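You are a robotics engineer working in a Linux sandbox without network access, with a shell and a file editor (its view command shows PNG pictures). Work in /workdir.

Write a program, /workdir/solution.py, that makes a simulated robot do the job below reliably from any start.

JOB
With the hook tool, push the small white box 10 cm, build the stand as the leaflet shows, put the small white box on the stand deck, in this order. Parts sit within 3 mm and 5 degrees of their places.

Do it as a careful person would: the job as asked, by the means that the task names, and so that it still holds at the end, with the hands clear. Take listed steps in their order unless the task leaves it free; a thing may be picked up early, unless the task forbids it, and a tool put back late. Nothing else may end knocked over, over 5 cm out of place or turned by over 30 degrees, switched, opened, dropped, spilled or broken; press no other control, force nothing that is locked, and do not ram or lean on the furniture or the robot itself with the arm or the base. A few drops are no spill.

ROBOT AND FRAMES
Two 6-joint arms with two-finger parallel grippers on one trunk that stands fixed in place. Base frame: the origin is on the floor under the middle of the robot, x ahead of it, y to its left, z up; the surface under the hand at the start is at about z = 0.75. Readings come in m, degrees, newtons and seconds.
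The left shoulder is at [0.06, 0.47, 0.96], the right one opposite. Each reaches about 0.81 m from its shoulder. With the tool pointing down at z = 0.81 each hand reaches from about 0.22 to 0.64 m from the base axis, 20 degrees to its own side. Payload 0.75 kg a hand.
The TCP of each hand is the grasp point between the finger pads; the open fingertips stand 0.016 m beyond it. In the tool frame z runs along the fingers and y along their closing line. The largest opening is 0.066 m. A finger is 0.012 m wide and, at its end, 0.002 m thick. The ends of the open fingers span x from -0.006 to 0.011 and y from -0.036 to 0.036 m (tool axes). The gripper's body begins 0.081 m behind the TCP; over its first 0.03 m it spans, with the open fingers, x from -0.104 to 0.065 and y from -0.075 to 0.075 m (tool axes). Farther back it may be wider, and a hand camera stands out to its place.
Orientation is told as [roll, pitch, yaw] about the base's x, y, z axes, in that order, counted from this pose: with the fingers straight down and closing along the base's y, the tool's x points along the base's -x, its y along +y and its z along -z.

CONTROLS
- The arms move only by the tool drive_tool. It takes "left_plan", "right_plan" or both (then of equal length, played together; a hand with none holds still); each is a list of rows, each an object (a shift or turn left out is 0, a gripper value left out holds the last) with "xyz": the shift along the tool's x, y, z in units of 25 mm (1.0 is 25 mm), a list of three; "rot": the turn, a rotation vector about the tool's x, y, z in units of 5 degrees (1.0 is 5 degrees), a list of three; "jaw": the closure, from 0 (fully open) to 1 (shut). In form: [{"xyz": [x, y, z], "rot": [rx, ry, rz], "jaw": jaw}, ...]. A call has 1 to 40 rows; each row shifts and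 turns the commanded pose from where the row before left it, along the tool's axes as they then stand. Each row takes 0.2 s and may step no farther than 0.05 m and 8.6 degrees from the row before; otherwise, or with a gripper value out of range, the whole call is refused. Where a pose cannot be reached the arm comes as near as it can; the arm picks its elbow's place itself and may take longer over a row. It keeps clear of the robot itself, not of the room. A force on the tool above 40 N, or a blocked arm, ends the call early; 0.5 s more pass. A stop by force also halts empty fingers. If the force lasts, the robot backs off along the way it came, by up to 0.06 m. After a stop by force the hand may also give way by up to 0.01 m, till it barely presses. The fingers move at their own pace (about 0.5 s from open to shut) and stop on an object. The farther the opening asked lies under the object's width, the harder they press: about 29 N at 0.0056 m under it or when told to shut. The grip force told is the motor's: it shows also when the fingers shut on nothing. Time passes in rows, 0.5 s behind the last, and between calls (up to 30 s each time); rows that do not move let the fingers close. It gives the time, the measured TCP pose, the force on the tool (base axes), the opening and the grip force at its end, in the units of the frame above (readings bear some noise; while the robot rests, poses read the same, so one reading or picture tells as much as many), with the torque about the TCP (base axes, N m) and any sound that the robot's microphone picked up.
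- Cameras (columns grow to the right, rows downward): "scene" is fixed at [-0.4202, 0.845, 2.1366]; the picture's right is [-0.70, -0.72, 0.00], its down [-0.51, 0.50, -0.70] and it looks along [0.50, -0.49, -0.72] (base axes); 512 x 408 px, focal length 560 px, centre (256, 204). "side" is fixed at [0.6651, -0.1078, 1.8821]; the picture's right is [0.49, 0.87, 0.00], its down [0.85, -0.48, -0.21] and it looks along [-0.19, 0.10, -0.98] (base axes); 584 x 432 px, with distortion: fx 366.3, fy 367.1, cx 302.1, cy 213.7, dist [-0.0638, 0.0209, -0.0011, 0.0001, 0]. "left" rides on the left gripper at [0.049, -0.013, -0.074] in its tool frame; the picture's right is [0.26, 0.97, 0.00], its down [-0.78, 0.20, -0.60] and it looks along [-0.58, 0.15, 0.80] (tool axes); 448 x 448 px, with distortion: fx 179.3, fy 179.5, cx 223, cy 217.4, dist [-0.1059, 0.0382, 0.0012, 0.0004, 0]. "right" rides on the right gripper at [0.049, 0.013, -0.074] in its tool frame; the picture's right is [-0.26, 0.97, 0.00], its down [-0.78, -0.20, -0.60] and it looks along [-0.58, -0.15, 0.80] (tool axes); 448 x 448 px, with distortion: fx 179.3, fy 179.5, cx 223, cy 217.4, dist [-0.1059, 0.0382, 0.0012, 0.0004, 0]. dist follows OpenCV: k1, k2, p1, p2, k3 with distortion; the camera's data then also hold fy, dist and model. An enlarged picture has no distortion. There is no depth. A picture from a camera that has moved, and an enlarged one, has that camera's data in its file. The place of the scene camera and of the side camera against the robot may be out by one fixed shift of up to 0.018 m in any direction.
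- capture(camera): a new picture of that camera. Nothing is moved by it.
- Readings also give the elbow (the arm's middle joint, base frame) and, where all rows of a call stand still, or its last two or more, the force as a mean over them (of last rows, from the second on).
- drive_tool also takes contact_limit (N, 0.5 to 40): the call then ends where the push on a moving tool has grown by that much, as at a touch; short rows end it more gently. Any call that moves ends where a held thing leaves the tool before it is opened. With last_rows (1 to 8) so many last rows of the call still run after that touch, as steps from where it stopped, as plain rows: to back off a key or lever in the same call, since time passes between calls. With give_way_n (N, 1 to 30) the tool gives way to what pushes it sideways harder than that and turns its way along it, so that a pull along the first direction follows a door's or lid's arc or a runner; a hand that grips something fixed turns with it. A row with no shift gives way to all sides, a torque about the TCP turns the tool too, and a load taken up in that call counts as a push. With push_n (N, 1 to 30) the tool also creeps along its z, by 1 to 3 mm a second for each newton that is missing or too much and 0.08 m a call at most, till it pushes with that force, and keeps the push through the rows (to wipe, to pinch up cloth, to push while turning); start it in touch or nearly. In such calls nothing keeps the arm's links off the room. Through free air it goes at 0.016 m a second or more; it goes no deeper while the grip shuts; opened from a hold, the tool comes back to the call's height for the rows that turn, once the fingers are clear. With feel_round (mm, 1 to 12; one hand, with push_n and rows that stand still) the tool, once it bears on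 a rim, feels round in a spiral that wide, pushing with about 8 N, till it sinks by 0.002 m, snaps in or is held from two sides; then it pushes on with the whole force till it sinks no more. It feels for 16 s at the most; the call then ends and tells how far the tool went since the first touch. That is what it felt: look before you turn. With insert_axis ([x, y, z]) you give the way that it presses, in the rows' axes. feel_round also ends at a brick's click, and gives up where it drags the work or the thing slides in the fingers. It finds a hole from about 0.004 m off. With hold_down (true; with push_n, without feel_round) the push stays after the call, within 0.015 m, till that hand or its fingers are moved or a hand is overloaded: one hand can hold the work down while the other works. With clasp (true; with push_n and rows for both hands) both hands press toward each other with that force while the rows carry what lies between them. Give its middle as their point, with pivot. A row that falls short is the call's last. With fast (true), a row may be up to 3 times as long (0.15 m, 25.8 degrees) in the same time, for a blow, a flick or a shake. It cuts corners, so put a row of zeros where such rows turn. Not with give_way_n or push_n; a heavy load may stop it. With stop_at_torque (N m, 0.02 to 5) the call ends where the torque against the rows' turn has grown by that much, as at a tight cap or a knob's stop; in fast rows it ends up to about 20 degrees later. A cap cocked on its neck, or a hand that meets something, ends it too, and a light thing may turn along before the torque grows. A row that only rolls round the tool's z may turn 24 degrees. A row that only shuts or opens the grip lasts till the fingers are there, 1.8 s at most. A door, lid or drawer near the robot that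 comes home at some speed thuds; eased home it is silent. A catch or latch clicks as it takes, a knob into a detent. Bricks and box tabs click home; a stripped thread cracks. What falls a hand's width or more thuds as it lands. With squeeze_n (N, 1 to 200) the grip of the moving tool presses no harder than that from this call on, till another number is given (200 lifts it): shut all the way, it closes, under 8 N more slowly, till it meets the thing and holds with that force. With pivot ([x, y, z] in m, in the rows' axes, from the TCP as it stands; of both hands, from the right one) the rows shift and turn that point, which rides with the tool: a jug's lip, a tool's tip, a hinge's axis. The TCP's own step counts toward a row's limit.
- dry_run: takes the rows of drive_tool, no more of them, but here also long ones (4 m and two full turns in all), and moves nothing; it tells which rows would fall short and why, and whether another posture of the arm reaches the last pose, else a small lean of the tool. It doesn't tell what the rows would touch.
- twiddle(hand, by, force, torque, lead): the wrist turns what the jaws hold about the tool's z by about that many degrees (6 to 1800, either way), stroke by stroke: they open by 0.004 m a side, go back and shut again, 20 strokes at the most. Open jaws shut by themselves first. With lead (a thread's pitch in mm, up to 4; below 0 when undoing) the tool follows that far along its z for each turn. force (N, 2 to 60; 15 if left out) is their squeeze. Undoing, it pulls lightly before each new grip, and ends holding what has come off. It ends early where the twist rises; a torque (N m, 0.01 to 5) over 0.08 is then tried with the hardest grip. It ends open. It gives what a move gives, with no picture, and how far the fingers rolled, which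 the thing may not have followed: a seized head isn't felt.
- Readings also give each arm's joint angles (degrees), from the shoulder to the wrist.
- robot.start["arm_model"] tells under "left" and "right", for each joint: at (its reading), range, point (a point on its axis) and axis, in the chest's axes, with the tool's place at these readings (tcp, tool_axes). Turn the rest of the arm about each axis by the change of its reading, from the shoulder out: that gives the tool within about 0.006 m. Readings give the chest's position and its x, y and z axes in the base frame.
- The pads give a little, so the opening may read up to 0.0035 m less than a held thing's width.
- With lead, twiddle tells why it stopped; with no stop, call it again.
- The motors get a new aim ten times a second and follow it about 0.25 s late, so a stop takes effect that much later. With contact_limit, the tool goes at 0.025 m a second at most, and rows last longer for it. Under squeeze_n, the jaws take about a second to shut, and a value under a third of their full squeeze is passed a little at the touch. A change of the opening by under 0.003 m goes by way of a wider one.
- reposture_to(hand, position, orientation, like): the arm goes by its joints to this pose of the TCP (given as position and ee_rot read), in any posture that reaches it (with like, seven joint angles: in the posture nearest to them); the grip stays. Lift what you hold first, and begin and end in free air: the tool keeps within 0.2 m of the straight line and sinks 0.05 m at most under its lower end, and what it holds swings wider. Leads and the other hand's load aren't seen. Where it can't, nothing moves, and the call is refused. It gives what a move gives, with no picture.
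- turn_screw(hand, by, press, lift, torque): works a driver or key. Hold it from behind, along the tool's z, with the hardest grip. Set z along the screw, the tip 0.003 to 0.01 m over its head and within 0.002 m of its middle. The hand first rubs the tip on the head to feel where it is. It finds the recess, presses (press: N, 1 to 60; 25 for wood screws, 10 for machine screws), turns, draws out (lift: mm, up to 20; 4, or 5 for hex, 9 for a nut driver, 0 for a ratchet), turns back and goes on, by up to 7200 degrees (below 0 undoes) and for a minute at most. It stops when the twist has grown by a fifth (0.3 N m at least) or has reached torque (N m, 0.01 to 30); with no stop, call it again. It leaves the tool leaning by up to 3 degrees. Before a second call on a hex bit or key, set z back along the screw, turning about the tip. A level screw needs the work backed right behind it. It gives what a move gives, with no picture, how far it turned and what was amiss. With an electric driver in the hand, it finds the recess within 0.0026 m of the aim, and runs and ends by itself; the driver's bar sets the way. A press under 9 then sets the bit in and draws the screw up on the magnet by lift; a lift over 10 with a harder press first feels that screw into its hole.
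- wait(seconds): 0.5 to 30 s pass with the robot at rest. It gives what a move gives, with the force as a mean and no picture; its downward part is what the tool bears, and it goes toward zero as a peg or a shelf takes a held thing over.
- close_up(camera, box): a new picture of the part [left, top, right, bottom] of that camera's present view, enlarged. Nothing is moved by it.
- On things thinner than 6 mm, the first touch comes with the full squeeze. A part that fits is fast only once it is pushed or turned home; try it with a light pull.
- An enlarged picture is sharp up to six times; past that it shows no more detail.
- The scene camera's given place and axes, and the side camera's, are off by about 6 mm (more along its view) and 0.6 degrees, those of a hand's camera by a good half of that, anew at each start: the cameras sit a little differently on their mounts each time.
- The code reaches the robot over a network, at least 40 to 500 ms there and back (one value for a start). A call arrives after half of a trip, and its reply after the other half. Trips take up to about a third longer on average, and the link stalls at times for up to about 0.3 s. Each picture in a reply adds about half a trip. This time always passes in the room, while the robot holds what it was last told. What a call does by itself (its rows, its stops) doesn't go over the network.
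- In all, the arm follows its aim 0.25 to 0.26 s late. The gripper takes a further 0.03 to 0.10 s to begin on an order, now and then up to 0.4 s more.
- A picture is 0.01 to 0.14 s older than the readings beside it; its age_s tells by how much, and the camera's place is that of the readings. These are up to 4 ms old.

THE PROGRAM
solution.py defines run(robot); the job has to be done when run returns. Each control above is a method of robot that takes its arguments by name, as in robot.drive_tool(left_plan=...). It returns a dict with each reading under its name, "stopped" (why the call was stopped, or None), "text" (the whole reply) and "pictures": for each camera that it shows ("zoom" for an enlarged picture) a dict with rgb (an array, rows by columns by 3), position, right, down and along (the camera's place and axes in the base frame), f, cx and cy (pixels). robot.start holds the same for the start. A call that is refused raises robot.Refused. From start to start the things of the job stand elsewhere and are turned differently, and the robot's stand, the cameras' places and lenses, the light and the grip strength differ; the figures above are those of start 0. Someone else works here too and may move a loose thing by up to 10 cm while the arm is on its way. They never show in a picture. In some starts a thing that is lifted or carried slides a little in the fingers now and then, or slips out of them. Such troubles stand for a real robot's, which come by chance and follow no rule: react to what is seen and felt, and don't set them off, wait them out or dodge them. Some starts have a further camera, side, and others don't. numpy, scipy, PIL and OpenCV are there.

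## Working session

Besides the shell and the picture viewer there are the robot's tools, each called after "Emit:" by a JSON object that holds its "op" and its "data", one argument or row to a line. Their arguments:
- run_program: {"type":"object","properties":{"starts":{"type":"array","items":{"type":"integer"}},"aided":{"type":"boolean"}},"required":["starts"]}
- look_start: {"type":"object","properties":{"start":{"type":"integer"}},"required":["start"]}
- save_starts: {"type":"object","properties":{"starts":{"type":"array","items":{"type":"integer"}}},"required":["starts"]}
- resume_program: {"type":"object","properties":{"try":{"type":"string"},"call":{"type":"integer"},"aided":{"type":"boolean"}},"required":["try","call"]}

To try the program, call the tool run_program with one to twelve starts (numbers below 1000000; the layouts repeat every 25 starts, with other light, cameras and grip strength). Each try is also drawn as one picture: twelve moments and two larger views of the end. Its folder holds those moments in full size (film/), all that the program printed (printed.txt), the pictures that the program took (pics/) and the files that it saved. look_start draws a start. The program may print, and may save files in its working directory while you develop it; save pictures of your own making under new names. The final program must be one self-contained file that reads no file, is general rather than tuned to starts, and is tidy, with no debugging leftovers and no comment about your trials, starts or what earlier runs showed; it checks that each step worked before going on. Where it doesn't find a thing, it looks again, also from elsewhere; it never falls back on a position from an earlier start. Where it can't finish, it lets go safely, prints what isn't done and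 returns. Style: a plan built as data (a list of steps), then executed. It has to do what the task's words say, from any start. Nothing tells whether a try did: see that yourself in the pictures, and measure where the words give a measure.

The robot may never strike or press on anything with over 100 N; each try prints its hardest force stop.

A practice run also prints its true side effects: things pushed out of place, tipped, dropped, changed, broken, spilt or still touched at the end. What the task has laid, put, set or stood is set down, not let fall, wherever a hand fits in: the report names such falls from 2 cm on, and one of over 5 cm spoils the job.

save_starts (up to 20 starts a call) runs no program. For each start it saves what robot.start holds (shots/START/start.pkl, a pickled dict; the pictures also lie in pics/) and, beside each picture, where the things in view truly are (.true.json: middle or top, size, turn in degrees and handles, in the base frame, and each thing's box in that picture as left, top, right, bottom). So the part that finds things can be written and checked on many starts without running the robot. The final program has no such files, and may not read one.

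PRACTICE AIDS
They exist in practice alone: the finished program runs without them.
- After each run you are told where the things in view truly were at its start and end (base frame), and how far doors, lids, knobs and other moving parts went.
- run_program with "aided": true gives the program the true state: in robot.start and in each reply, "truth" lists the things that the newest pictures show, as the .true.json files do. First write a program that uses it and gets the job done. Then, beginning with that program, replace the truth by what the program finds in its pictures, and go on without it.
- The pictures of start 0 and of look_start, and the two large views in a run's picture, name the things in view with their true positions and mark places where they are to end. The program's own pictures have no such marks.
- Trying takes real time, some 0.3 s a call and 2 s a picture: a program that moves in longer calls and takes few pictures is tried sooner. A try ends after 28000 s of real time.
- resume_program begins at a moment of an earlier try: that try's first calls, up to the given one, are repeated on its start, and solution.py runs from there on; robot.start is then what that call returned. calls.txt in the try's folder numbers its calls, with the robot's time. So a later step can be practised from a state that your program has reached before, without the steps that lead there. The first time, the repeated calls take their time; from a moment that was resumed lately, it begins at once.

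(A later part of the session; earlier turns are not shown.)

Emit:
{"op": "run_program", "data": {
  "starts": [25,26,27,32,33,34,36,37,38,39,41,45],
  "aided": true
}}

```text
start 25: the program ran to its end; ended at 240 s after 84 calls; force stops 0; side effects: none; picture: runs/030_start25/film.png
truly, at the start (base frame, m): hook tool middle [0.719, 0.26, 0.771], turned -87.0 degrees; small white box middle [0.5, 0.175, 0.784], turned -61.0 degrees; stand base middle [0.453, -0.016, 0.764], turned 16.0 degrees; stand deck middle [0.548, -0.272, 0.778], turned 27.0 degrees; stand leg middle [0.468, 0.423, 0.794], turned -85.0 degrees; stand leg middle [0.476, 0.319, 0.794], turned -85.0 degrees; stand leg middle [0.358, 0.414, 0.794], turned -85.0 degrees; stand leg middle [0.366, 0.311, 0.794], turned -85.0 degrees; red marker post middle [0.347, -0.297, 0.787], turned -91.0 degrees; green marker post middle [0.41, -0.167, 0.776], turned -47.0 degrees; blue marker post middle [0.378, -0.51, 0.77], turned -25.0 degrees; stand deck top [0.549, -0.276, 0.77], turned 27.0 degrees; deck tray middle [0.421, -0.358, 0.758], turned -91.0 degrees; leg tray middle [0.417, 0.367, 0.76], turned -85.0 degrees
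truly, at the end (base frame, m): hook tool middle [0.719, 0.26, 0.771], turned -87.0 degrees; small white box middle [0.5, 0.175, 0.784], turned -61.0 degrees; stand base middle [0.453, -0.016, 0.764], turned 16.0 degrees; stand deck middle [0.548, -0.272, 0.778], turned 27.0 degrees; stand leg middle [0.468, 0.423, 0.794], turned -85.0 degrees; stand leg middle [0.476, 0.319, 0.794], turned -85.0 degrees; stand leg middle [0.358, 0.414, 0.794], turned -85.0 degrees; stand leg middle [0.366, 0.311, 0.794], turned -85.0 degrees; red marker post middle [0.347, -0.297, 0.787], turned -91.0 degrees; green marker post middle [0.41, -0.167, 0.776], turned -47.0 degrees; blue marker post middle [0.378, -0.51, 0.77], turned -25.0 degrees; stand deck top [0.549, -0.276, 0.77], turned 27.0 degrees; leg tray middle [0.417, 0.367, 0.76], turned -85.0 degrees; deck tray middle [0.421, -0.358, 0.758], turned -91.0 degrees; table scale tare button middle [0.494, 0.57, 0.769], slid to -0.0 (shut 0.0, open 0.002); table scale middle [0.58, 0.625, 0.759], turned -90.0 degrees
truly, parts that move: table scale tare button slides from 0 (shut) to 2 (open) mm: -0 at the start, -0 to -0 on the way, -0 at the end
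53 Trying to find the things: sight() takes from 3 to 4 positional arguments but 5 were given.
58 Trying to find the things: sight() takes from 3 to 4 positional arguments but 5 were given.
65 Trying to find the things: sight() takes from 3 to 4 positional arguments but 5 were given.
70 Trying to find the things: sight() takes from 3 to 4 positional arguments but 5 were given.
77 Trying to find the things: sight() takes from 3 to 4 positional arguments but 5 were given.
82 Trying to find the things: sight() takes from 3 to 4 positional arguments but 5 were given.
84 Not done: find the things; push the box with the hook; lay the hook down; relook
84 calls 84 pics 20 clock 239.6 cpu 28

start 26: the program ran to its end; ended at 192 s after 84 calls; force stops 0; side effects: none; picture: runs/030_start26/film.png
truly, at the start (base frame, m): hook tool middle [0.721, 0.298, 0.771], turned -82.0 degrees; small white box middle [0.453, 0.19, 0.784], turned 93.0 degrees; stand base middle [0.483, -0.102, 0.764], turned -169.0 degrees; stand deck middle [0.446, -0.384, 0.782], turned 10.0 degrees; stand leg middle [0.459, 0.444, 0.794], turned -113.0 degrees; stand leg middle [0.418, 0.348, 0.794], turned -113.0 degrees; stand leg middle [0.358, 0.487, 0.794], turned -113.0 degrees; stand leg middle [0.317, 0.392, 0.794], turned -113.0 degrees; red marker post middle [0.284, -0.284, 0.787], turned -96.0 degrees; green marker post middle [0.216, -0.098, 0.776], turned 77.0 degrees; blue marker post middle [0.284, -0.173, 0.77], turned -171.0 degrees; stand deck top [0.446, -0.388, 0.774], turned 10.0 degrees; deck tray middle [0.353, -0.351, 0.758], turned -96.0 degrees; leg tray middle [0.388, 0.418, 0.76], turned -113.0 degrees
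truly, at the end (base frame, m): hook tool middle [0.721, 0.298, 0.771], turned -82.0 degrees; small white box middle [0.453, 0.19, 0.784], turned 93.0 degrees; stand base middle [0.483, -0.102, 0.764], turned -169.0 degrees; stand deck middle [0.446, -0.384, 0.782], turned 10.0 degrees; stand leg middle [0.459, 0.444, 0.794], turned -113.0 degrees; stand leg middle [0.418, 0.348, 0.794], turned -113.0 degrees; stand leg middle [0.358, 0.487, 0.794], turned -113.0 degrees; stand leg middle [0.317, 0.392, 0.794], turned -113.0 degrees; red marker post middle [0.284, -0.284, 0.787], turned -96.0 degrees; green marker post middle [0.216, -0.098, 0.776], turned 77.0 degrees; blue marker post middle [0.284, -0.173, 0.77], turned -171.0 degrees; stand deck top [0.446, -0.388, 0.774], turned 10.0 degrees; leg tray middle [0.388, 0.418, 0.76], turned -113.0 degrees; deck tray middle [0.353, -0.351, 0.758], turned -96.0 degrees; table scale tare button middle [0.444, 0.62, 0.769], slid to -0.0 (shut 0.0, open 0.002); table scale middle [0.53, 0.675, 0.759], turned -90.0 degrees
truly, parts that move: table scale tare button slides from 0 (shut) to 2 (open) mm: -0 at the start, -0 to -0 on the way, -0 at the end
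53 Trying to find the things: sight() takes from 3 to 4 positional arguments but 5 were given.
58 Trying to find the things: sight() takes from 3 to 4 positional arguments but 5 were given.
65 Trying to find the things: sight() takes from 3 to 4 positional arguments but 5 were given.
70 Trying to find the things: sight() takes from 3 to 4 positional arguments but 5 were given.
77 Trying to find the things: sight() takes from 3 to 4 positional arguments but 5 were given.
82 Trying to find the things: sight() takes from 3 to 4 positional arguments but 5 were given.
84 Not done: find the things; push the box with the hook; lay the hook down; relook
84 calls 84 pics 20 clock 191.8 cpu 20

start 27: the program ran to its end; ended at 212 s after 91 calls; force stops 0; side effects: none; picture: runs/030_start27/film.png
truly, at the start (base frame, m): hook tool middle [0.683, 0.312, 0.771], turned -84.0 degrees; small white box middle [0.705, 0.267, 0.784], turned -101.0 degrees; stand base middle [0.446, -0.104, 0.764], turned -56.0 degrees; stand deck middle [0.463, -0.345, 0.782], turned -30.0 degrees; stand leg middle [0.408, 0.468, 0.794], turned -83.0 degrees; stand leg middle [0.419, 0.365, 0.794], turned -83.0 degrees; stand leg middle [0.298, 0.456, 0.794], turned -83.0 degrees; stand leg middle [0.31, 0.352, 0.794], turned -83.0 degrees; red marker post middle [0.285, -0.286, 0.787], turned -84.0 degrees; green marker post middle [0.313, -0.092, 0.776], turned 10.0 degrees; blue marker post middle [0.29, -0.346, 0.774], turned -6.0 degrees; stand deck top [0.46, -0.349, 0.774], turned -30.0 degrees; deck tray middle [0.365, -0.339, 0.758], turned -84.0 degrees
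truly, at the end (base frame, m): hook tool middle [0.683, 0.312, 0.771], turned -84.0 degrees; small white box middle [0.705, 0.267, 0.784], turned -101.0 degrees; stand base middle [0.446, -0.104, 0.764], turned -56.0 degrees; stand deck middle [0.463, -0.345, 0.782], turned -30.0 degrees; stand leg middle [0.408, 0.468, 0.794], turned -83.0 degrees; stand leg middle [0.419, 0.365, 0.794], turned -83.0 degrees; stand leg middle [0.298, 0.456, 0.794], turned -83.0 degrees; stand leg middle [0.31, 0.352, 0.794], turned -83.0 degrees; red marker post middle [0.285, -0.286, 0.787], turned -84.0 degrees; green marker post middle [0.313, -0.092, 0.776], turned 10.0 degrees; blue marker post middle [0.29, -0.346, 0.774], turned -6.0 degrees; stand deck top [0.46, -0.349, 0.774], turned -30.0 degrees; leg tray middle [0.359, 0.41, 0.76], turned -83.0 degrees; deck tray middle [0.365, -0.339, 0.758], turned -84.0 degrees; table scale tare button middle [0.444, 0.62, 0.769], slid to -0.0 (shut 0.0, open 0.002); table scale middle [0.53, 0.675, 0.759], turned -90.0 degrees
truly, parts that move: table scale tare button slides from 0 (shut) to 2 (open) mm: -0 at the start, -0 to -0 on the way, -0 at the end
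60 Trying to find the things: sight() takes from 3 to 4 positional arguments but 5 were given.
65 Trying to find the things: sight() takes from 3 to 4 positional arguments but 5 were given.
72 Trying to find the things: sight() takes from 3 to 4 positional arguments but 5 were given.
77 Trying to find the things: sight() takes from 3 to 4 positional arguments but 5 were given.
84 Trying to find the things: sight() takes from 3 to 4 positional arguments but 5 were given.
89 Trying to find the things: sight() takes from 3 to 4 positional arguments but 5 were given.
91 Not done: find the things; push the box with the hook; lay the hook down; relook
91 calls 91 pics 22 clock 211.7 cpu 24

start 32: the program ran to its end; ended at 185 s after 84 calls; force stops 0; side effects: none; picture: runs/030_start32/film.png
truly, at the start (base frame, m): hook tool middle [0.66, 0.228, 0.771], turned -90.0 degrees; small white box middle [0.734, 0.319, 0.784], turned -80.0 degrees; stand base middle [0.47, -0.002, 0.764], turned -88.0 degrees; stand deck middle [0.393, -0.416, 0.78], turned -60.0 degrees; stand leg middle [0.435, 0.469, 0.794], turned -81.0 degrees; stand leg middle [0.451, 0.367, 0.794], turned -81.0 degrees; stand leg middle [0.326, 0.453, 0.794], turned -81.0 degrees; stand leg middle [0.342, 0.35, 0.794], turned -81.0 degrees; red marker post middle [0.304, -0.272, 0.787], turned -94.0 degrees; green marker post middle [0.316, -0.097, 0.776], turned -11.0 degrees; blue marker post middle [0.243, -0.135, 0.77], turned 6.0 degrees; stand deck top [0.389, -0.418, 0.772], turned -60.0 degrees; leg tray middle [0.388, 0.41, 0.76], turned -81.0 degrees; deck tray middle [0.375, -0.336, 0.758], turned -94.0 degrees; box stand leaflet middle [0.705, -0.246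, 0.883], turned -86.0 degrees
truly, at the end (base frame, m): hook tool middle [0.66, 0.228, 0.771], turned -90.0 degrees; small white box middle [0.734, 0.319, 0.784], turned -80.0 degrees; stand base middle [0.47, -0.002, 0.764], turned -88.0 degrees; stand deck middle [0.393, -0.416, 0.78], turned -60.0 degrees; stand leg middle [0.435, 0.469, 0.794], turned -81.0 degrees; stand leg middle [0.451, 0.367, 0.794], turned -81.0 degrees; stand leg middle [0.326, 0.453, 0.794], turned -81.0 degrees; stand leg middle [0.342, 0.35, 0.794], turned -81.0 degrees; red marker post middle [0.304, -0.272, 0.787], turned -94.0 degrees; green marker post middle [0.316, -0.097, 0.776], turned -11.0 degrees; blue marker post middle [0.243, -0.135, 0.77], turned 6.0 degrees; stand deck top [0.389, -0.418, 0.772], turned -60.0 degrees; leg tray middle [0.388, 0.41, 0.76], turned -81.0 degrees; deck tray middle [0.375, -0.336, 0.758], turned -94.0 degrees; table scale tare button middle [0.444, 0.62, 0.769], slid to -0.0 (shut 0.0, open 0.002); table scale middle [0.53, 0.675, 0.759], turned -90.0 degrees
truly, parts that move: table scale tare button slides from 0 (shut) to 2 (open) mm: -0 at the start, -0 to -0 on the way, -0 at the end
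53 Trying to find the things: sight() takes from 3 to 4 positional arguments but 5 were given.
58 Trying to find the things: sight() takes from 3 to 4 positional arguments but 5 were given.
65 Trying to find the things: sight() takes from 3 to 4 positional arguments but 5 were given.
70 Trying to find the things: sight() takes from 3 to 4 positional arguments but 5 were given.
77 Trying to find the things: sight() takes from 3 to 4 positional arguments but 5 were given.
82 Trying to find the things: sight() takes from 3 to 4 positional arguments but 5 were given.
84 Not done: find the things; push the box with the hook; lay the hook down; relook
84 calls 84 pics 20 clock 184.9 cpu 20

start 33: the program ran to its end; ended at 220 s after 84 calls; force stops 0; side effects: none; picture: runs/030_start33/film.png
truly, at the start (base frame, m): hook tool middle [0.714, 0.298, 0.771], turned -77.0 degrees; small white box middle [0.702, 0.343, 0.784], turned -124.0 degrees; stand base middle [0.465, -0.026, 0.764], turned -104.0 degrees; stand deck middle [0.452, -0.275, 0.78], turned -6.0 degrees; stand leg middle [0.417, 0.487, 0.794], turned -92.0 degrees; stand leg middle [0.413, 0.383, 0.794], turned -92.0 degrees; stand leg middle [0.307, 0.49, 0.794], turned -92.0 degrees; stand leg middle [0.303, 0.386, 0.794], turned -92.0 degrees; red marker post middle [0.288, -0.306, 0.787], turned -89.0 degrees; green marker post middle [0.319, -0.331, 0.78], turned 170.0 degrees; blue marker post middle [0.388, -0.159, 0.77], turned -32.0 degrees; stand deck top [0.452, -0.279, 0.772], turned -6.0 degrees; leg tray middle [0.36, 0.436, 0.76], turned -92.0 degrees; deck tray middle [0.363, -0.365, 0.758], turned -89.0 degrees
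truly, at the end (base frame, m): hook tool middle [0.714, 0.298, 0.771], turned -77.0 degrees; small white box middle [0.702, 0.343, 0.784], turned -124.0 degrees; stand base middle [0.465, -0.026, 0.764], turned -104.0 degrees; stand deck middle [0.452, -0.275, 0.78], turned -6.0 degrees; stand leg middle [0.417, 0.487, 0.794], turned -92.0 degrees; stand leg middle [0.413, 0.383, 0.794], turned -92.0 degrees; stand leg middle [0.307, 0.49, 0.794], turned -92.0 degrees; stand leg middle [0.303, 0.386, 0.794], turned -92.0 degrees; red marker post middle [0.288, -0.306, 0.787], turned -89.0 degrees; green marker post middle [0.319, -0.331, 0.78], turned 170.0 degrees; blue marker post middle [0.388, -0.159, 0.77], turned -32.0 degrees; stand deck top [0.452, -0.279, 0.772], turned -6.0 degrees; leg tray middle [0.36, 0.436, 0.76], turned -92.0 degrees; deck tray middle [0.363, -0.365, 0.758], turned -89.0 degrees; table scale tare button middle [0.444, 0.62, 0.769], slid to -0.0 (shut 0.0, open 0.002); table scale middle [0.53, 0.675, 0.759], turned -90.0 degrees
truly, parts that move: table scale tare button slides from 0 (shut) to 2 (open) mm: -0 at the start, -0 to -0 on the way, -0 at the end
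53 Trying to find the things: sight() takes from 3 to 4 positional arguments but 5 were given.
58 Trying to find the things: sight() takes from 3 to 4 positional arguments but 5 were given.
65 Trying to find the things: sight() takes from 3 to 4 positional arguments but 5 were given.
70 Trying to find the things: sight() takes from 3 to 4 positional arguments but 5 were given.
77 Trying to find the things: sight() takes from 3 to 4 positional arguments but 5 were given.
82 Trying to find the things: sight() takes from 3 to 4 positional arguments but 5 were given.
84 Not done: find the things; push the box with the hook; lay the hook down; relook
84 calls 84 pics 20 clock 220.2 cpu 28

start 34: the program ran to its end; ended at 191 s after 84 calls; force stops 0; side effects: none; picture: runs/030_start34/film.png
truly, at the start (base frame, m): hook tool middle [0.7, 0.157, 0.771], turned -78.0 degrees; small white box middle [0.728, 0.272, 0.784], turned -59.0 degrees; stand base middle [0.426, 0.01, 0.764], turned -169.0 degrees; stand deck middle [0.507, -0.403, 0.777], turned 135.0 degrees; stand leg middle [0.445, 0.368, 0.794], turned -98.0 degrees; stand leg middle [0.43, 0.265, 0.794], turned -98.0 degrees; stand leg middle [0.336, 0.384, 0.794], turned -98.0 degrees; stand leg middle [0.321, 0.281, 0.794], turned -98.0 degrees; red marker post middle [0.292, -0.345, 0.787], turned -94.0 degrees; green marker post middle [0.248, -0.137, 0.776], turned 126.0 degrees; blue marker post middle [0.34, -0.169, 0.77], turned 169.0 degrees; stand deck top [0.509, -0.4, 0.769], turned 135.0 degrees; leg tray middle [0.383, 0.324, 0.76], turned -98.0 degrees; deck tray middle [0.362, -0.41, 0.758], turned -94.0 degrees
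truly, at the end (base frame, m): hook tool middle [0.7, 0.157, 0.771], turned -78.0 degrees; small white box middle [0.728, 0.272, 0.784], turned -59.0 degrees; stand base middle [0.426, 0.01, 0.764], turned -169.0 degrees; stand deck middle [0.507, -0.403, 0.777], turned 135.0 degrees; stand leg middle [0.445, 0.368, 0.794], turned -98.0 degrees; stand leg middle [0.43, 0.265, 0.794], turned -98.0 degrees; stand leg middle [0.336, 0.384, 0.794], turned -98.0 degrees; stand leg middle [0.321, 0.281, 0.794], turned -98.0 degrees; red marker post middle [0.292, -0.345, 0.787], turned -94.0 degrees; green marker post middle [0.248, -0.137, 0.776], turned 126.0 degrees; blue marker post middle [0.34, -0.169, 0.77], turned 169.0 degrees; stand deck top [0.509, -0.4, 0.769], turned 135.0 degrees; deck tray middle [0.362, -0.41, 0.758], turned -94.0 degrees; table scale tare button middle [0.444, 0.52, 0.769], slid to -0.0 (shut 0.0, open 0.002); leg tray middle [0.383, 0.324, 0.76], turned -98.0 degrees; table scale middle [0.53, 0.575, 0.759], turned -90.0 degrees
truly, parts that move: table scale tare button slides from 0 (shut) to 2 (open) mm: -0 at the start, -0 to -0 on the way, -0 at the end
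53 Trying to find the things: sight() takes from 3 to 4 positional arguments but 5 were given.
58 Trying to find the things: sight() takes from 3 to 4 positional arguments but 5 were given.
65 Trying to find the things: sight() takes from 3 to 4 positional arguments but 5 were given.
70 Trying to find the things: sight() takes from 3 to 4 positional arguments but 5 were given.
77 Trying to find the things: sight() takes from 3 to 4 positional arguments but 5 were given.
82 Trying to find the things: sight() takes from 3 to 4 positional arguments but 5 were given.
84 Not done: find the things; push the box with the hook; lay the hook down; relook
84 calls 84 pics 20 clock 191.4 cpu 21

start 36: the program ran to its end; ended at 190 s after 84 calls; force stops 0; side effects: none; picture: runs/030_start36/film.png
truly, at the start (base frame, m): hook tool middle [0.72, 0.246, 0.771], turned -77.0 degrees; small white box middle [0.406, 0.204, 0.784], turned -106.0 degrees; stand base middle [0.42, -0.005, 0.764], turned -78.0 degrees; stand deck middle [0.514, -0.379, 0.777], turned -29.0 degrees; stand leg middle [0.433, 0.463, 0.794], turned -87.0 degrees; stand leg middle [0.439, 0.359, 0.794], turned -87.0 degrees; stand leg middle [0.323, 0.456, 0.794], turned -87.0 degrees; stand leg middle [0.329, 0.352, 0.794], turned -87.0 degrees; red marker post middle [0.285, -0.31, 0.787], turned -84.0 degrees; green marker post middle [0.376, -0.244, 0.776], turned -7.0 degrees; blue marker post middle [0.376, -0.186, 0.77], turned 165.0 degrees; stand deck top [0.511, -0.382, 0.769], turned -29.0 degrees; leg tray middle [0.381, 0.408, 0.76], turned -87.0 degrees; deck tray middle [0.367, -0.361, 0.758], turned -84.0 degrees; table scale tare button middle [0.444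, 0.62, 0.769], slid to -0.0 (shut 0.0, open 0.002); box stand leaflet middle [0.746, -0.238, 0.883], turned -89.0 degrees
truly, at the end (base frame, m): hook tool middle [0.72, 0.246, 0.771], turned -77.0 degrees; small white box middle [0.406, 0.204, 0.784], turned -106.0 degrees; stand base middle [0.42, -0.005, 0.764], turned -78.0 degrees; stand deck middle [0.514, -0.379, 0.777], turned -29.0 degrees; stand leg middle [0.433, 0.463, 0.794], turned -87.0 degrees; stand leg middle [0.439, 0.359, 0.794], turned -87.0 degrees; stand leg middle [0.323, 0.456, 0.794], turned -87.0 degrees; stand leg middle [0.329, 0.352, 0.794], turned -87.0 degrees; red marker post middle [0.285, -0.31, 0.787], turned -84.0 degrees; green marker post middle [0.376, -0.244, 0.776], turned -7.0 degrees; blue marker post middle [0.376, -0.186, 0.77], turned 165.0 degrees; stand deck top [0.511, -0.382, 0.769], turned -29.0 degrees; leg tray middle [0.381, 0.408, 0.76], turned -87.0 degrees; deck tray middle [0.367, -0.361, 0.758], turned -84.0 degrees; table scale tare button middle [0.444, 0.62, 0.769], slid to -0.0 (shut 0.0, open 0.002); table scale middle [0.53, 0.675, 0.759], turned -90.0 degrees
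truly, parts that move: table scale tare button slides from 0 (shut) to 2 (open) mm: -0 at the start, -0 to -0 on the way, -0 at the end
53 Trying to find the things: sight() takes from 3 to 4 positional arguments but 5 were given.
58 Trying to find the things: sight() takes from 3 to 4 positional arguments but 5 were given.
65 Trying to find the things: sight() takes from 3 to 4 positional arguments but 5 were given.
70 Trying to find the things: sight() takes from 3 to 4 positional arguments but 5 were given.
77 Trying to find the things: sight() takes from 3 to 4 positional arguments but 5 were given.
82 Trying to find the things: sight() takes from 3 to 4 positional arguments but 5 were given.
84 Not done: find the things; push the box with the hook; lay the hook down; relook
84 calls 84 pics 20 clock 190.2 cpu 21

start 37: the program ran to its end; ended at 196 s after 84 calls; force stops 0; side effects: none; picture: runs/030_start37/film.png
truly, at the start (base frame, m): hook tool middle [0.718, 0.279, 0.771], turned -85.0 degrees; small white box middle [0.691, 0.42, 0.784], turned -83.0 degrees; stand base middle [0.42, -0.045, 0.764], turned 124.0 degrees; stand deck middle [0.428, -0.239, 0.78], turned -167.0 degrees; stand leg middle [0.445, 0.458, 0.794], turned -100.0 degrees; stand leg middle [0.427, 0.356, 0.794], turned -100.0 degrees; stand leg middle [0.337, 0.478, 0.794], turned -100.0 degrees; stand leg middle [0.318, 0.376, 0.794], turned -100.0 degrees; red marker post middle [0.29, -0.27, 0.787], turned -90.0 degrees; green marker post middle [0.303, -0.36, 0.78], turned -100.0 degrees; blue marker post middle [0.277, -0.197, 0.758], turned 140.0 degrees; stand deck top [0.427, -0.236, 0.771], turned -167.0 degrees; deck tray middle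 [0.365, -0.33, 0.758], turned -90.0 degrees; leg tray middle [0.382, 0.417, 0.76], turned -100.0 degrees; box stand leaflet middle [0.702, -0.257, 0.883], turned -103.0 degrees
truly, at the end (base frame, m): hook tool middle [0.718, 0.279, 0.771], turned -85.0 degrees; small white box middle [0.691, 0.42, 0.784], turned -83.0 degrees; stand base middle [0.42, -0.045, 0.764], turned 124.0 degrees; stand deck middle [0.428, -0.239, 0.78], turned -167.0 degrees; stand leg middle [0.445, 0.458, 0.794], turned -100.0 degrees; stand leg middle [0.427, 0.356, 0.794], turned -100.0 degrees; stand leg middle [0.337, 0.478, 0.794], turned -100.0 degrees; stand leg middle [0.318, 0.376, 0.794], turned -100.0 degrees; red marker post middle [0.29, -0.27, 0.787], turned -90.0 degrees; green marker post middle [0.303, -0.36, 0.78], turned -100.0 degrees; blue marker post middle [0.277, -0.197, 0.758], turned 140.0 degrees; stand deck top [0.427, -0.236, 0.771], turned -167.0 degrees; leg tray middle [0.382, 0.417, 0.76], turned -100.0 degrees; deck tray middle [0.365, -0.33, 0.758], turned -90.0 degrees; table scale tare button middle [0.444, 0.62, 0.769], slid to -0.0 (shut 0.0, open 0.002); table scale middle [0.53, 0.675, 0.759], turned -90.0 degrees
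truly, parts that move: table scale tare button slides from 0 (shut) to 2 (open) mm: -0 at the start, -0 to -0 on the way, -0 at the end
53 Trying to find the things: sight() takes from 3 to 4 positional arguments but 5 were given.
58 Trying to find the things: sight() takes from 3 to 4 positional arguments but 5 were given.
65 Trying to find the things: sight() takes from 3 to 4 positional arguments but 5 were given.
70 Trying to find the things: sight() takes from 3 to 4 positional arguments but 5 were given.
77 Trying to find the things: sight() takes from 3 to 4 positional arguments but 5 were given.
82 Trying to find the things: sight() takes from 3 to 4 positional arguments but 5 were given.
84 Not done: find the things; push the box with the hook; lay the hook down; relook
84 calls 84 pics 20 clock 196.1 cpu 17

start 38: the program ran to its end; ended at 225 s after 96 calls; force stops 0; side effects: none; picture: runs/030_start38/film.png
truly, at the start (base frame, m): hook tool middle [0.722, 0.257, 0.771], turned -84.0 degrees; small white box middle [0.73, 0.286, 0.784], turned -72.0 degrees; stand base middle [0.414, -0.014, 0.764], turned -5.0 degrees; stand deck middle [0.506, -0.271, 0.777], turned -134.0 degrees; stand leg middle [0.415, 0.485, 0.794], turned -91.0 degrees; stand leg middle [0.413, 0.381, 0.794], turned -91.0 degrees; stand leg middle [0.305, 0.487, 0.794], turned -91.0 degrees; stand leg middle [0.303, 0.383, 0.794], turned -91.0 degrees; red marker post middle [0.293, -0.249, 0.787], turned -93.0 degrees; green marker post middle [0.363, -0.263, 0.78], turned 42.0 degrees; blue marker post middle [0.275, -0.443, 0.77], turned 51.0 degrees; stand deck top [0.502, -0.268, 0.769], turned -134.0 degrees; deck tray middle [0.364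, -0.313, 0.758], turned -93.0 degrees; leg tray middle [0.359, 0.434, 0.76], turned -91.0 degrees
truly, at the end (base frame, m): hook tool middle [0.722, 0.257, 0.771], turned -84.0 degrees; small white box middle [0.73, 0.286, 0.784], turned -72.0 degrees; stand base middle [0.414, -0.014, 0.764], turned -5.0 degrees; stand deck middle [0.506, -0.271, 0.777], turned -134.0 degrees; stand leg middle [0.415, 0.485, 0.794], turned -91.0 degrees; stand leg middle [0.413, 0.381, 0.794], turned -91.0 degrees; stand leg middle [0.305, 0.487, 0.794], turned -91.0 degrees; stand leg middle [0.303, 0.383, 0.794], turned -91.0 degrees; red marker post middle [0.293, -0.249, 0.787], turned -93.0 degrees; green marker post middle [0.363, -0.263, 0.78], turned 42.0 degrees; blue marker post middle [0.275, -0.443, 0.77], turned 51.0 degrees; stand deck top [0.502, -0.268, 0.769], turned -134.0 degrees; leg tray middle [0.359, 0.434, 0.76], turned -91.0 degrees; deck tray middle [0.364, -0.313, 0.758], turned -93.0 degrees; table scale tare button middle [0.444, 0.62, 0.769], slid to -0.0 (shut 0.0, open 0.002); table scale middle [0.53, 0.675, 0.759], turned -90.0 degrees
truly, parts that move: table scale tare button slides from 0 (shut) to 2 (open) mm: -0 at the start, -0 to -0 on the way, -0 at the end
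53 Trying to find the things: sight() takes from 3 to 4 positional arguments but 5 were given.
58 Trying to find the things: sight() takes from 3 to 4 positional arguments but 5 were given.
65 Trying to find the things: sight() takes from 3 to 4 positional arguments but 5 were given.
76 Trying to find the things: sight() takes from 3 to 4 positional arguments but 5 were given.
83 Trying to find the things: sight() takes from 3 to 4 positional arguments but 5 were given.
94 Trying to find the things: sight() takes from 3 to 4 positional arguments but 5 were given.
96 Not done: find the things; push the box with the hook; lay the hook down; relook
96 calls 96 pics 24 clock 225.1 cpu 23

start 39: the program ran to its end; ended at 209 s after 81 calls; force stops 0; side effects: none; picture: runs/030_start39/film.png
truly, at the start (base frame, m): hook tool middle [0.695, 0.256, 0.771], turned -79.0 degrees; small white box middle [0.754, 0.388, 0.784], turned -69.0 degrees; stand base middle [0.404, -0.093, 0.764], turned 33.0 degrees; stand deck middle [0.456, -0.304, 0.782], turned 143.0 degrees; stand leg middle [0.426, 0.473, 0.794], turned -84.0 degrees; stand leg middle [0.437, 0.369, 0.794], turned -84.0 degrees; stand leg middle [0.316, 0.462, 0.794], turned -84.0 degrees; stand leg middle [0.327, 0.358, 0.794], turned -84.0 degrees; red marker post middle [0.318, -0.26, 0.787], turned -96.0 degrees; green marker post middle [0.21, -0.074, 0.776], turned 40.0 degrees; blue marker post middle [0.236, -0.358, 0.77], turned -46.0 degrees; stand deck top [0.459, -0.301, 0.774], turned 143.0 degrees; leg tray middle [0.377, 0.416, 0.76], turned -84.0 degrees; deck tray middle [0.386, -0.328, 0.758], turned -96.0 degrees; box stand leaflet middle [0.699, -0.246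, 0.883], turned -97.0 degrees
truly, at the end (base frame, m): hook tool middle [0.695, 0.256, 0.771], turned -79.0 degrees; small white box middle [0.754, 0.388, 0.784], turned -69.0 degrees; stand base middle [0.404, -0.093, 0.764], turned 33.0 degrees; stand deck middle [0.456, -0.304, 0.782], turned 143.0 degrees; stand leg middle [0.426, 0.473, 0.794], turned -84.0 degrees; stand leg middle [0.437, 0.369, 0.794], turned -84.0 degrees; stand leg middle [0.316, 0.462, 0.794], turned -84.0 degrees; stand leg middle [0.327, 0.358, 0.794], turned -84.0 degrees; red marker post middle [0.318, -0.26, 0.787], turned -96.0 degrees; green marker post middle [0.21, -0.074, 0.776], turned 40.0 degrees; blue marker post middle [0.236, -0.358, 0.77], turned -46.0 degrees; stand deck top [0.459, -0.301, 0.774], turned 143.0 degrees; leg tray middle [0.377, 0.416, 0.76], turned -84.0 degrees; deck tray middle [0.386, -0.328, 0.758], turned -96.0 degrees; table scale tare button middle [0.444, 0.62, 0.769], slid to -0.0 (shut 0.0, open 0.002); table scale middle [0.53, 0.675, 0.759], turned -90.0 degrees
truly, parts that move: table scale tare button slides from 0 (shut) to 2 (open) mm: -0 at the start, -0 to -0 on the way, -0 at the end
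54 Trying to find the things: sight() takes from 3 to 4 positional arguments but 5 were given.
59 Trying to find the things: sight() takes from 3 to 4 positional arguments but 5 were given.
64 Trying to find the things: sight() takes from 3 to 4 positional arguments but 5 were given.
69 Trying to find the things: sight() takes from 3 to 4 positional arguments but 5 were given.
74 Trying to find the things: sight() takes from 3 to 4 positional arguments but 5 were given.
79 Trying to find the things: sight() takes from 3 to 4 positional arguments but 5 were given.
81 Not done: find the things; push the box with the hook; lay the hook down; relook
81 calls 81 pics 20 clock 208.6 cpu 21

start 41: the program ran to its end; ended at 213 s after 85 calls; force stops 0; side effects: none; picture: runs/030_start41/film.png
truly, at the start (base frame, m): hook tool middle [0.699, 0.343, 0.771], turned -79.0 degrees; small white box middle [0.442, 0.222, 0.784], turned 135.0 degrees; stand base middle [0.393, 0.061, 0.764], turned -16.0 degrees; stand deck middle [0.42, -0.199, 0.782], turned -85.0 degrees; stand leg middle [0.431, 0.528, 0.794], turned -99.0 degrees; stand leg middle [0.416, 0.425, 0.794], turned -99.0 degrees; stand leg middle [0.322, 0.544, 0.794], turned -99.0 degrees; stand leg middle [0.307, 0.441, 0.794], turned -99.0 degrees; red marker post middle [0.304, -0.187, 0.787], turned -85.0 degrees; green marker post middle [0.373, -0.425, 0.776], turned 82.0 degrees; blue marker post middle [0.223, -0.39, 0.77], turned 16.0 degrees; stand deck top [0.416, -0.2, 0.774], turned -85.0 degrees; deck tray middle [0.384, -0.24, 0.758], turned -85.0 degrees; leg tray middle [0.369, 0.484, 0.76], turned -99.0 degrees; table scale tare button middle [0.444, 0.67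, 0.769], slid to -0.0 (shut 0.0, open 0.002); box stand leaflet middle [0.707, -0.22, 0.883], turned -90.0 degrees
truly, at the end (base frame, m): hook tool middle [0.699, 0.343, 0.771], turned -79.0 degrees; small white box middle [0.442, 0.222, 0.784], turned 135.0 degrees; stand base middle [0.393, 0.061, 0.764], turned -16.0 degrees; stand deck middle [0.42, -0.199, 0.782], turned -85.0 degrees; stand leg middle [0.431, 0.528, 0.794], turned -99.0 degrees; stand leg middle [0.416, 0.425, 0.794], turned -99.0 degrees; stand leg middle [0.322, 0.544, 0.794], turned -99.0 degrees; stand leg middle [0.307, 0.441, 0.794], turned -99.0 degrees; red marker post middle [0.304, -0.187, 0.787], turned -85.0 degrees; green marker post middle [0.373, -0.425, 0.776], turned 82.0 degrees; blue marker post middle [0.223, -0.39, 0.77], turned 16.0 degrees; stand deck top [0.416, -0.2, 0.774], turned -85.0 degrees; leg tray middle [0.369, 0.484, 0.76], turned -99.0 degrees; table scale tare button middle [0.444, 0.67, 0.769], slid to -0.0 (shut 0.0, open 0.002); deck tray middle [0.384, -0.24, 0.758], turned -85.0 degrees; table scale middle [0.53, 0.725, 0.759], turned -90.0 degrees
truly, parts that move: table scale tare button slides from 0 (shut) to 2 (open) mm: -0 at the start, -0 to -0 on the way, -0 at the end
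54 Trying to find the things: sight() takes from 3 to 4 positional arguments but 5 were given.
59 Trying to find the things: sight() takes from 3 to 4 positional arguments but 5 were given.
66 Trying to find the things: sight() takes from 3 to 4 positional arguments but 5 were given.
71 Trying to find the things: sight() takes from 3 to 4 positional arguments but 5 were given.
78 Trying to find the things: sight() takes from 3 to 4 positional arguments but 5 were given.
83 Trying to find the things: sight() takes from 3 to 4 positional arguments but 5 were given.
85 Not done: find the things; push the box with the hook; lay the hook down; relook
85 calls 85 pics 20 clock 213.2 cpu 28

start 45: the program ran to its end; ended at 199 s after 84 calls; force stops 0; side effects: none; picture: runs/030_start45/film.png
truly, at the start (base frame, m): hook tool middle [0.751, 0.241, 0.771], turned -83.0 degrees; small white box middle [0.745, 0.339, 0.784], turned -74.0 degrees; stand base middle [0.506, 0.026, 0.764], turned -5.0 degrees; stand deck middle [0.475, -0.464, 0.779], turned 94.0 degrees; stand leg middle [0.479, 0.405, 0.794], turned -97.0 degrees; stand leg middle [0.467, 0.301, 0.794], turned -97.0 degrees; stand leg middle [0.37, 0.417, 0.794], turned -97.0 degrees; stand leg middle [0.358, 0.314, 0.794], turned -97.0 degrees; red marker post middle [0.339, -0.308, 0.787], turned -88.0 degrees; green marker post middle [0.361, -0.207, 0.776], turned -30.0 degrees; blue marker post middle [0.27, -0.517, 0.77], turned 106.0 degrees; stand deck top [0.479, -0.463, 0.771], turned 94.0 degrees; deck tray middle [0.417, -0.364, 0.758], turned -88.0 degrees; leg tray middle [0.419, 0.359, 0.76], turned -97.0 degrees
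truly, at the end (base frame, m): hook tool middle [0.751, 0.241, 0.771], turned -83.0 degrees; small white box middle [0.745, 0.339, 0.784], turned -74.0 degrees; stand base middle [0.506, 0.026, 0.764], turned -5.0 degrees; stand deck middle [0.475, -0.464, 0.779], turned 94.0 degrees; stand leg middle [0.479, 0.405, 0.794], turned -97.0 degrees; stand leg middle [0.467, 0.301, 0.794], turned -97.0 degrees; stand leg middle [0.37, 0.417, 0.794], turned -97.0 degrees; stand leg middle [0.358, 0.314, 0.794], turned -97.0 degrees; red marker post middle [0.339, -0.308, 0.787], turned -88.0 degrees; green marker post middle [0.361, -0.207, 0.776], turned -30.0 degrees; blue marker post middle [0.27, -0.517, 0.77], turned 106.0 degrees; stand deck top [0.479, -0.463, 0.771], turned 94.0 degrees; leg tray middle [0.419, 0.359, 0.76], turned -97.0 degrees; deck tray middle [0.417, -0.364, 0.758], turned -88.0 degrees; table scale tare button middle [0.494, 0.57, 0.769], slid to -0.0 (shut 0.0, open 0.002); table scale middle [0.58, 0.625, 0.759], turned -90.0 degrees
truly, parts that move: table scale tare button slides from 0 (shut) to 2 (open) mm: -0 at the start, -0 to -0 on the way, -0 at the end
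53 Trying to find the things: sight() takes from 3 to 4 positional arguments but 5 were given.
58 Trying to find the things: sight() takes from 3 to 4 positional arguments but 5 were given.
65 Trying to find the things: sight() takes from 3 to 4 positional arguments but 5 were given.
70 Trying to find the things: sight() takes from 3 to 4 positional arguments but 5 were given.
77 Trying to find the things: sight() takes from 3 to 4 positional arguments but 5 were given.
82 Trying to find the things: sight() takes from 3 to 4 positional arguments but 5 were given.
84 Not done: find the things; push the box with the hook; lay the hook down; relook
84 calls 84 pics 20 clock 198.6 cpu 24
```

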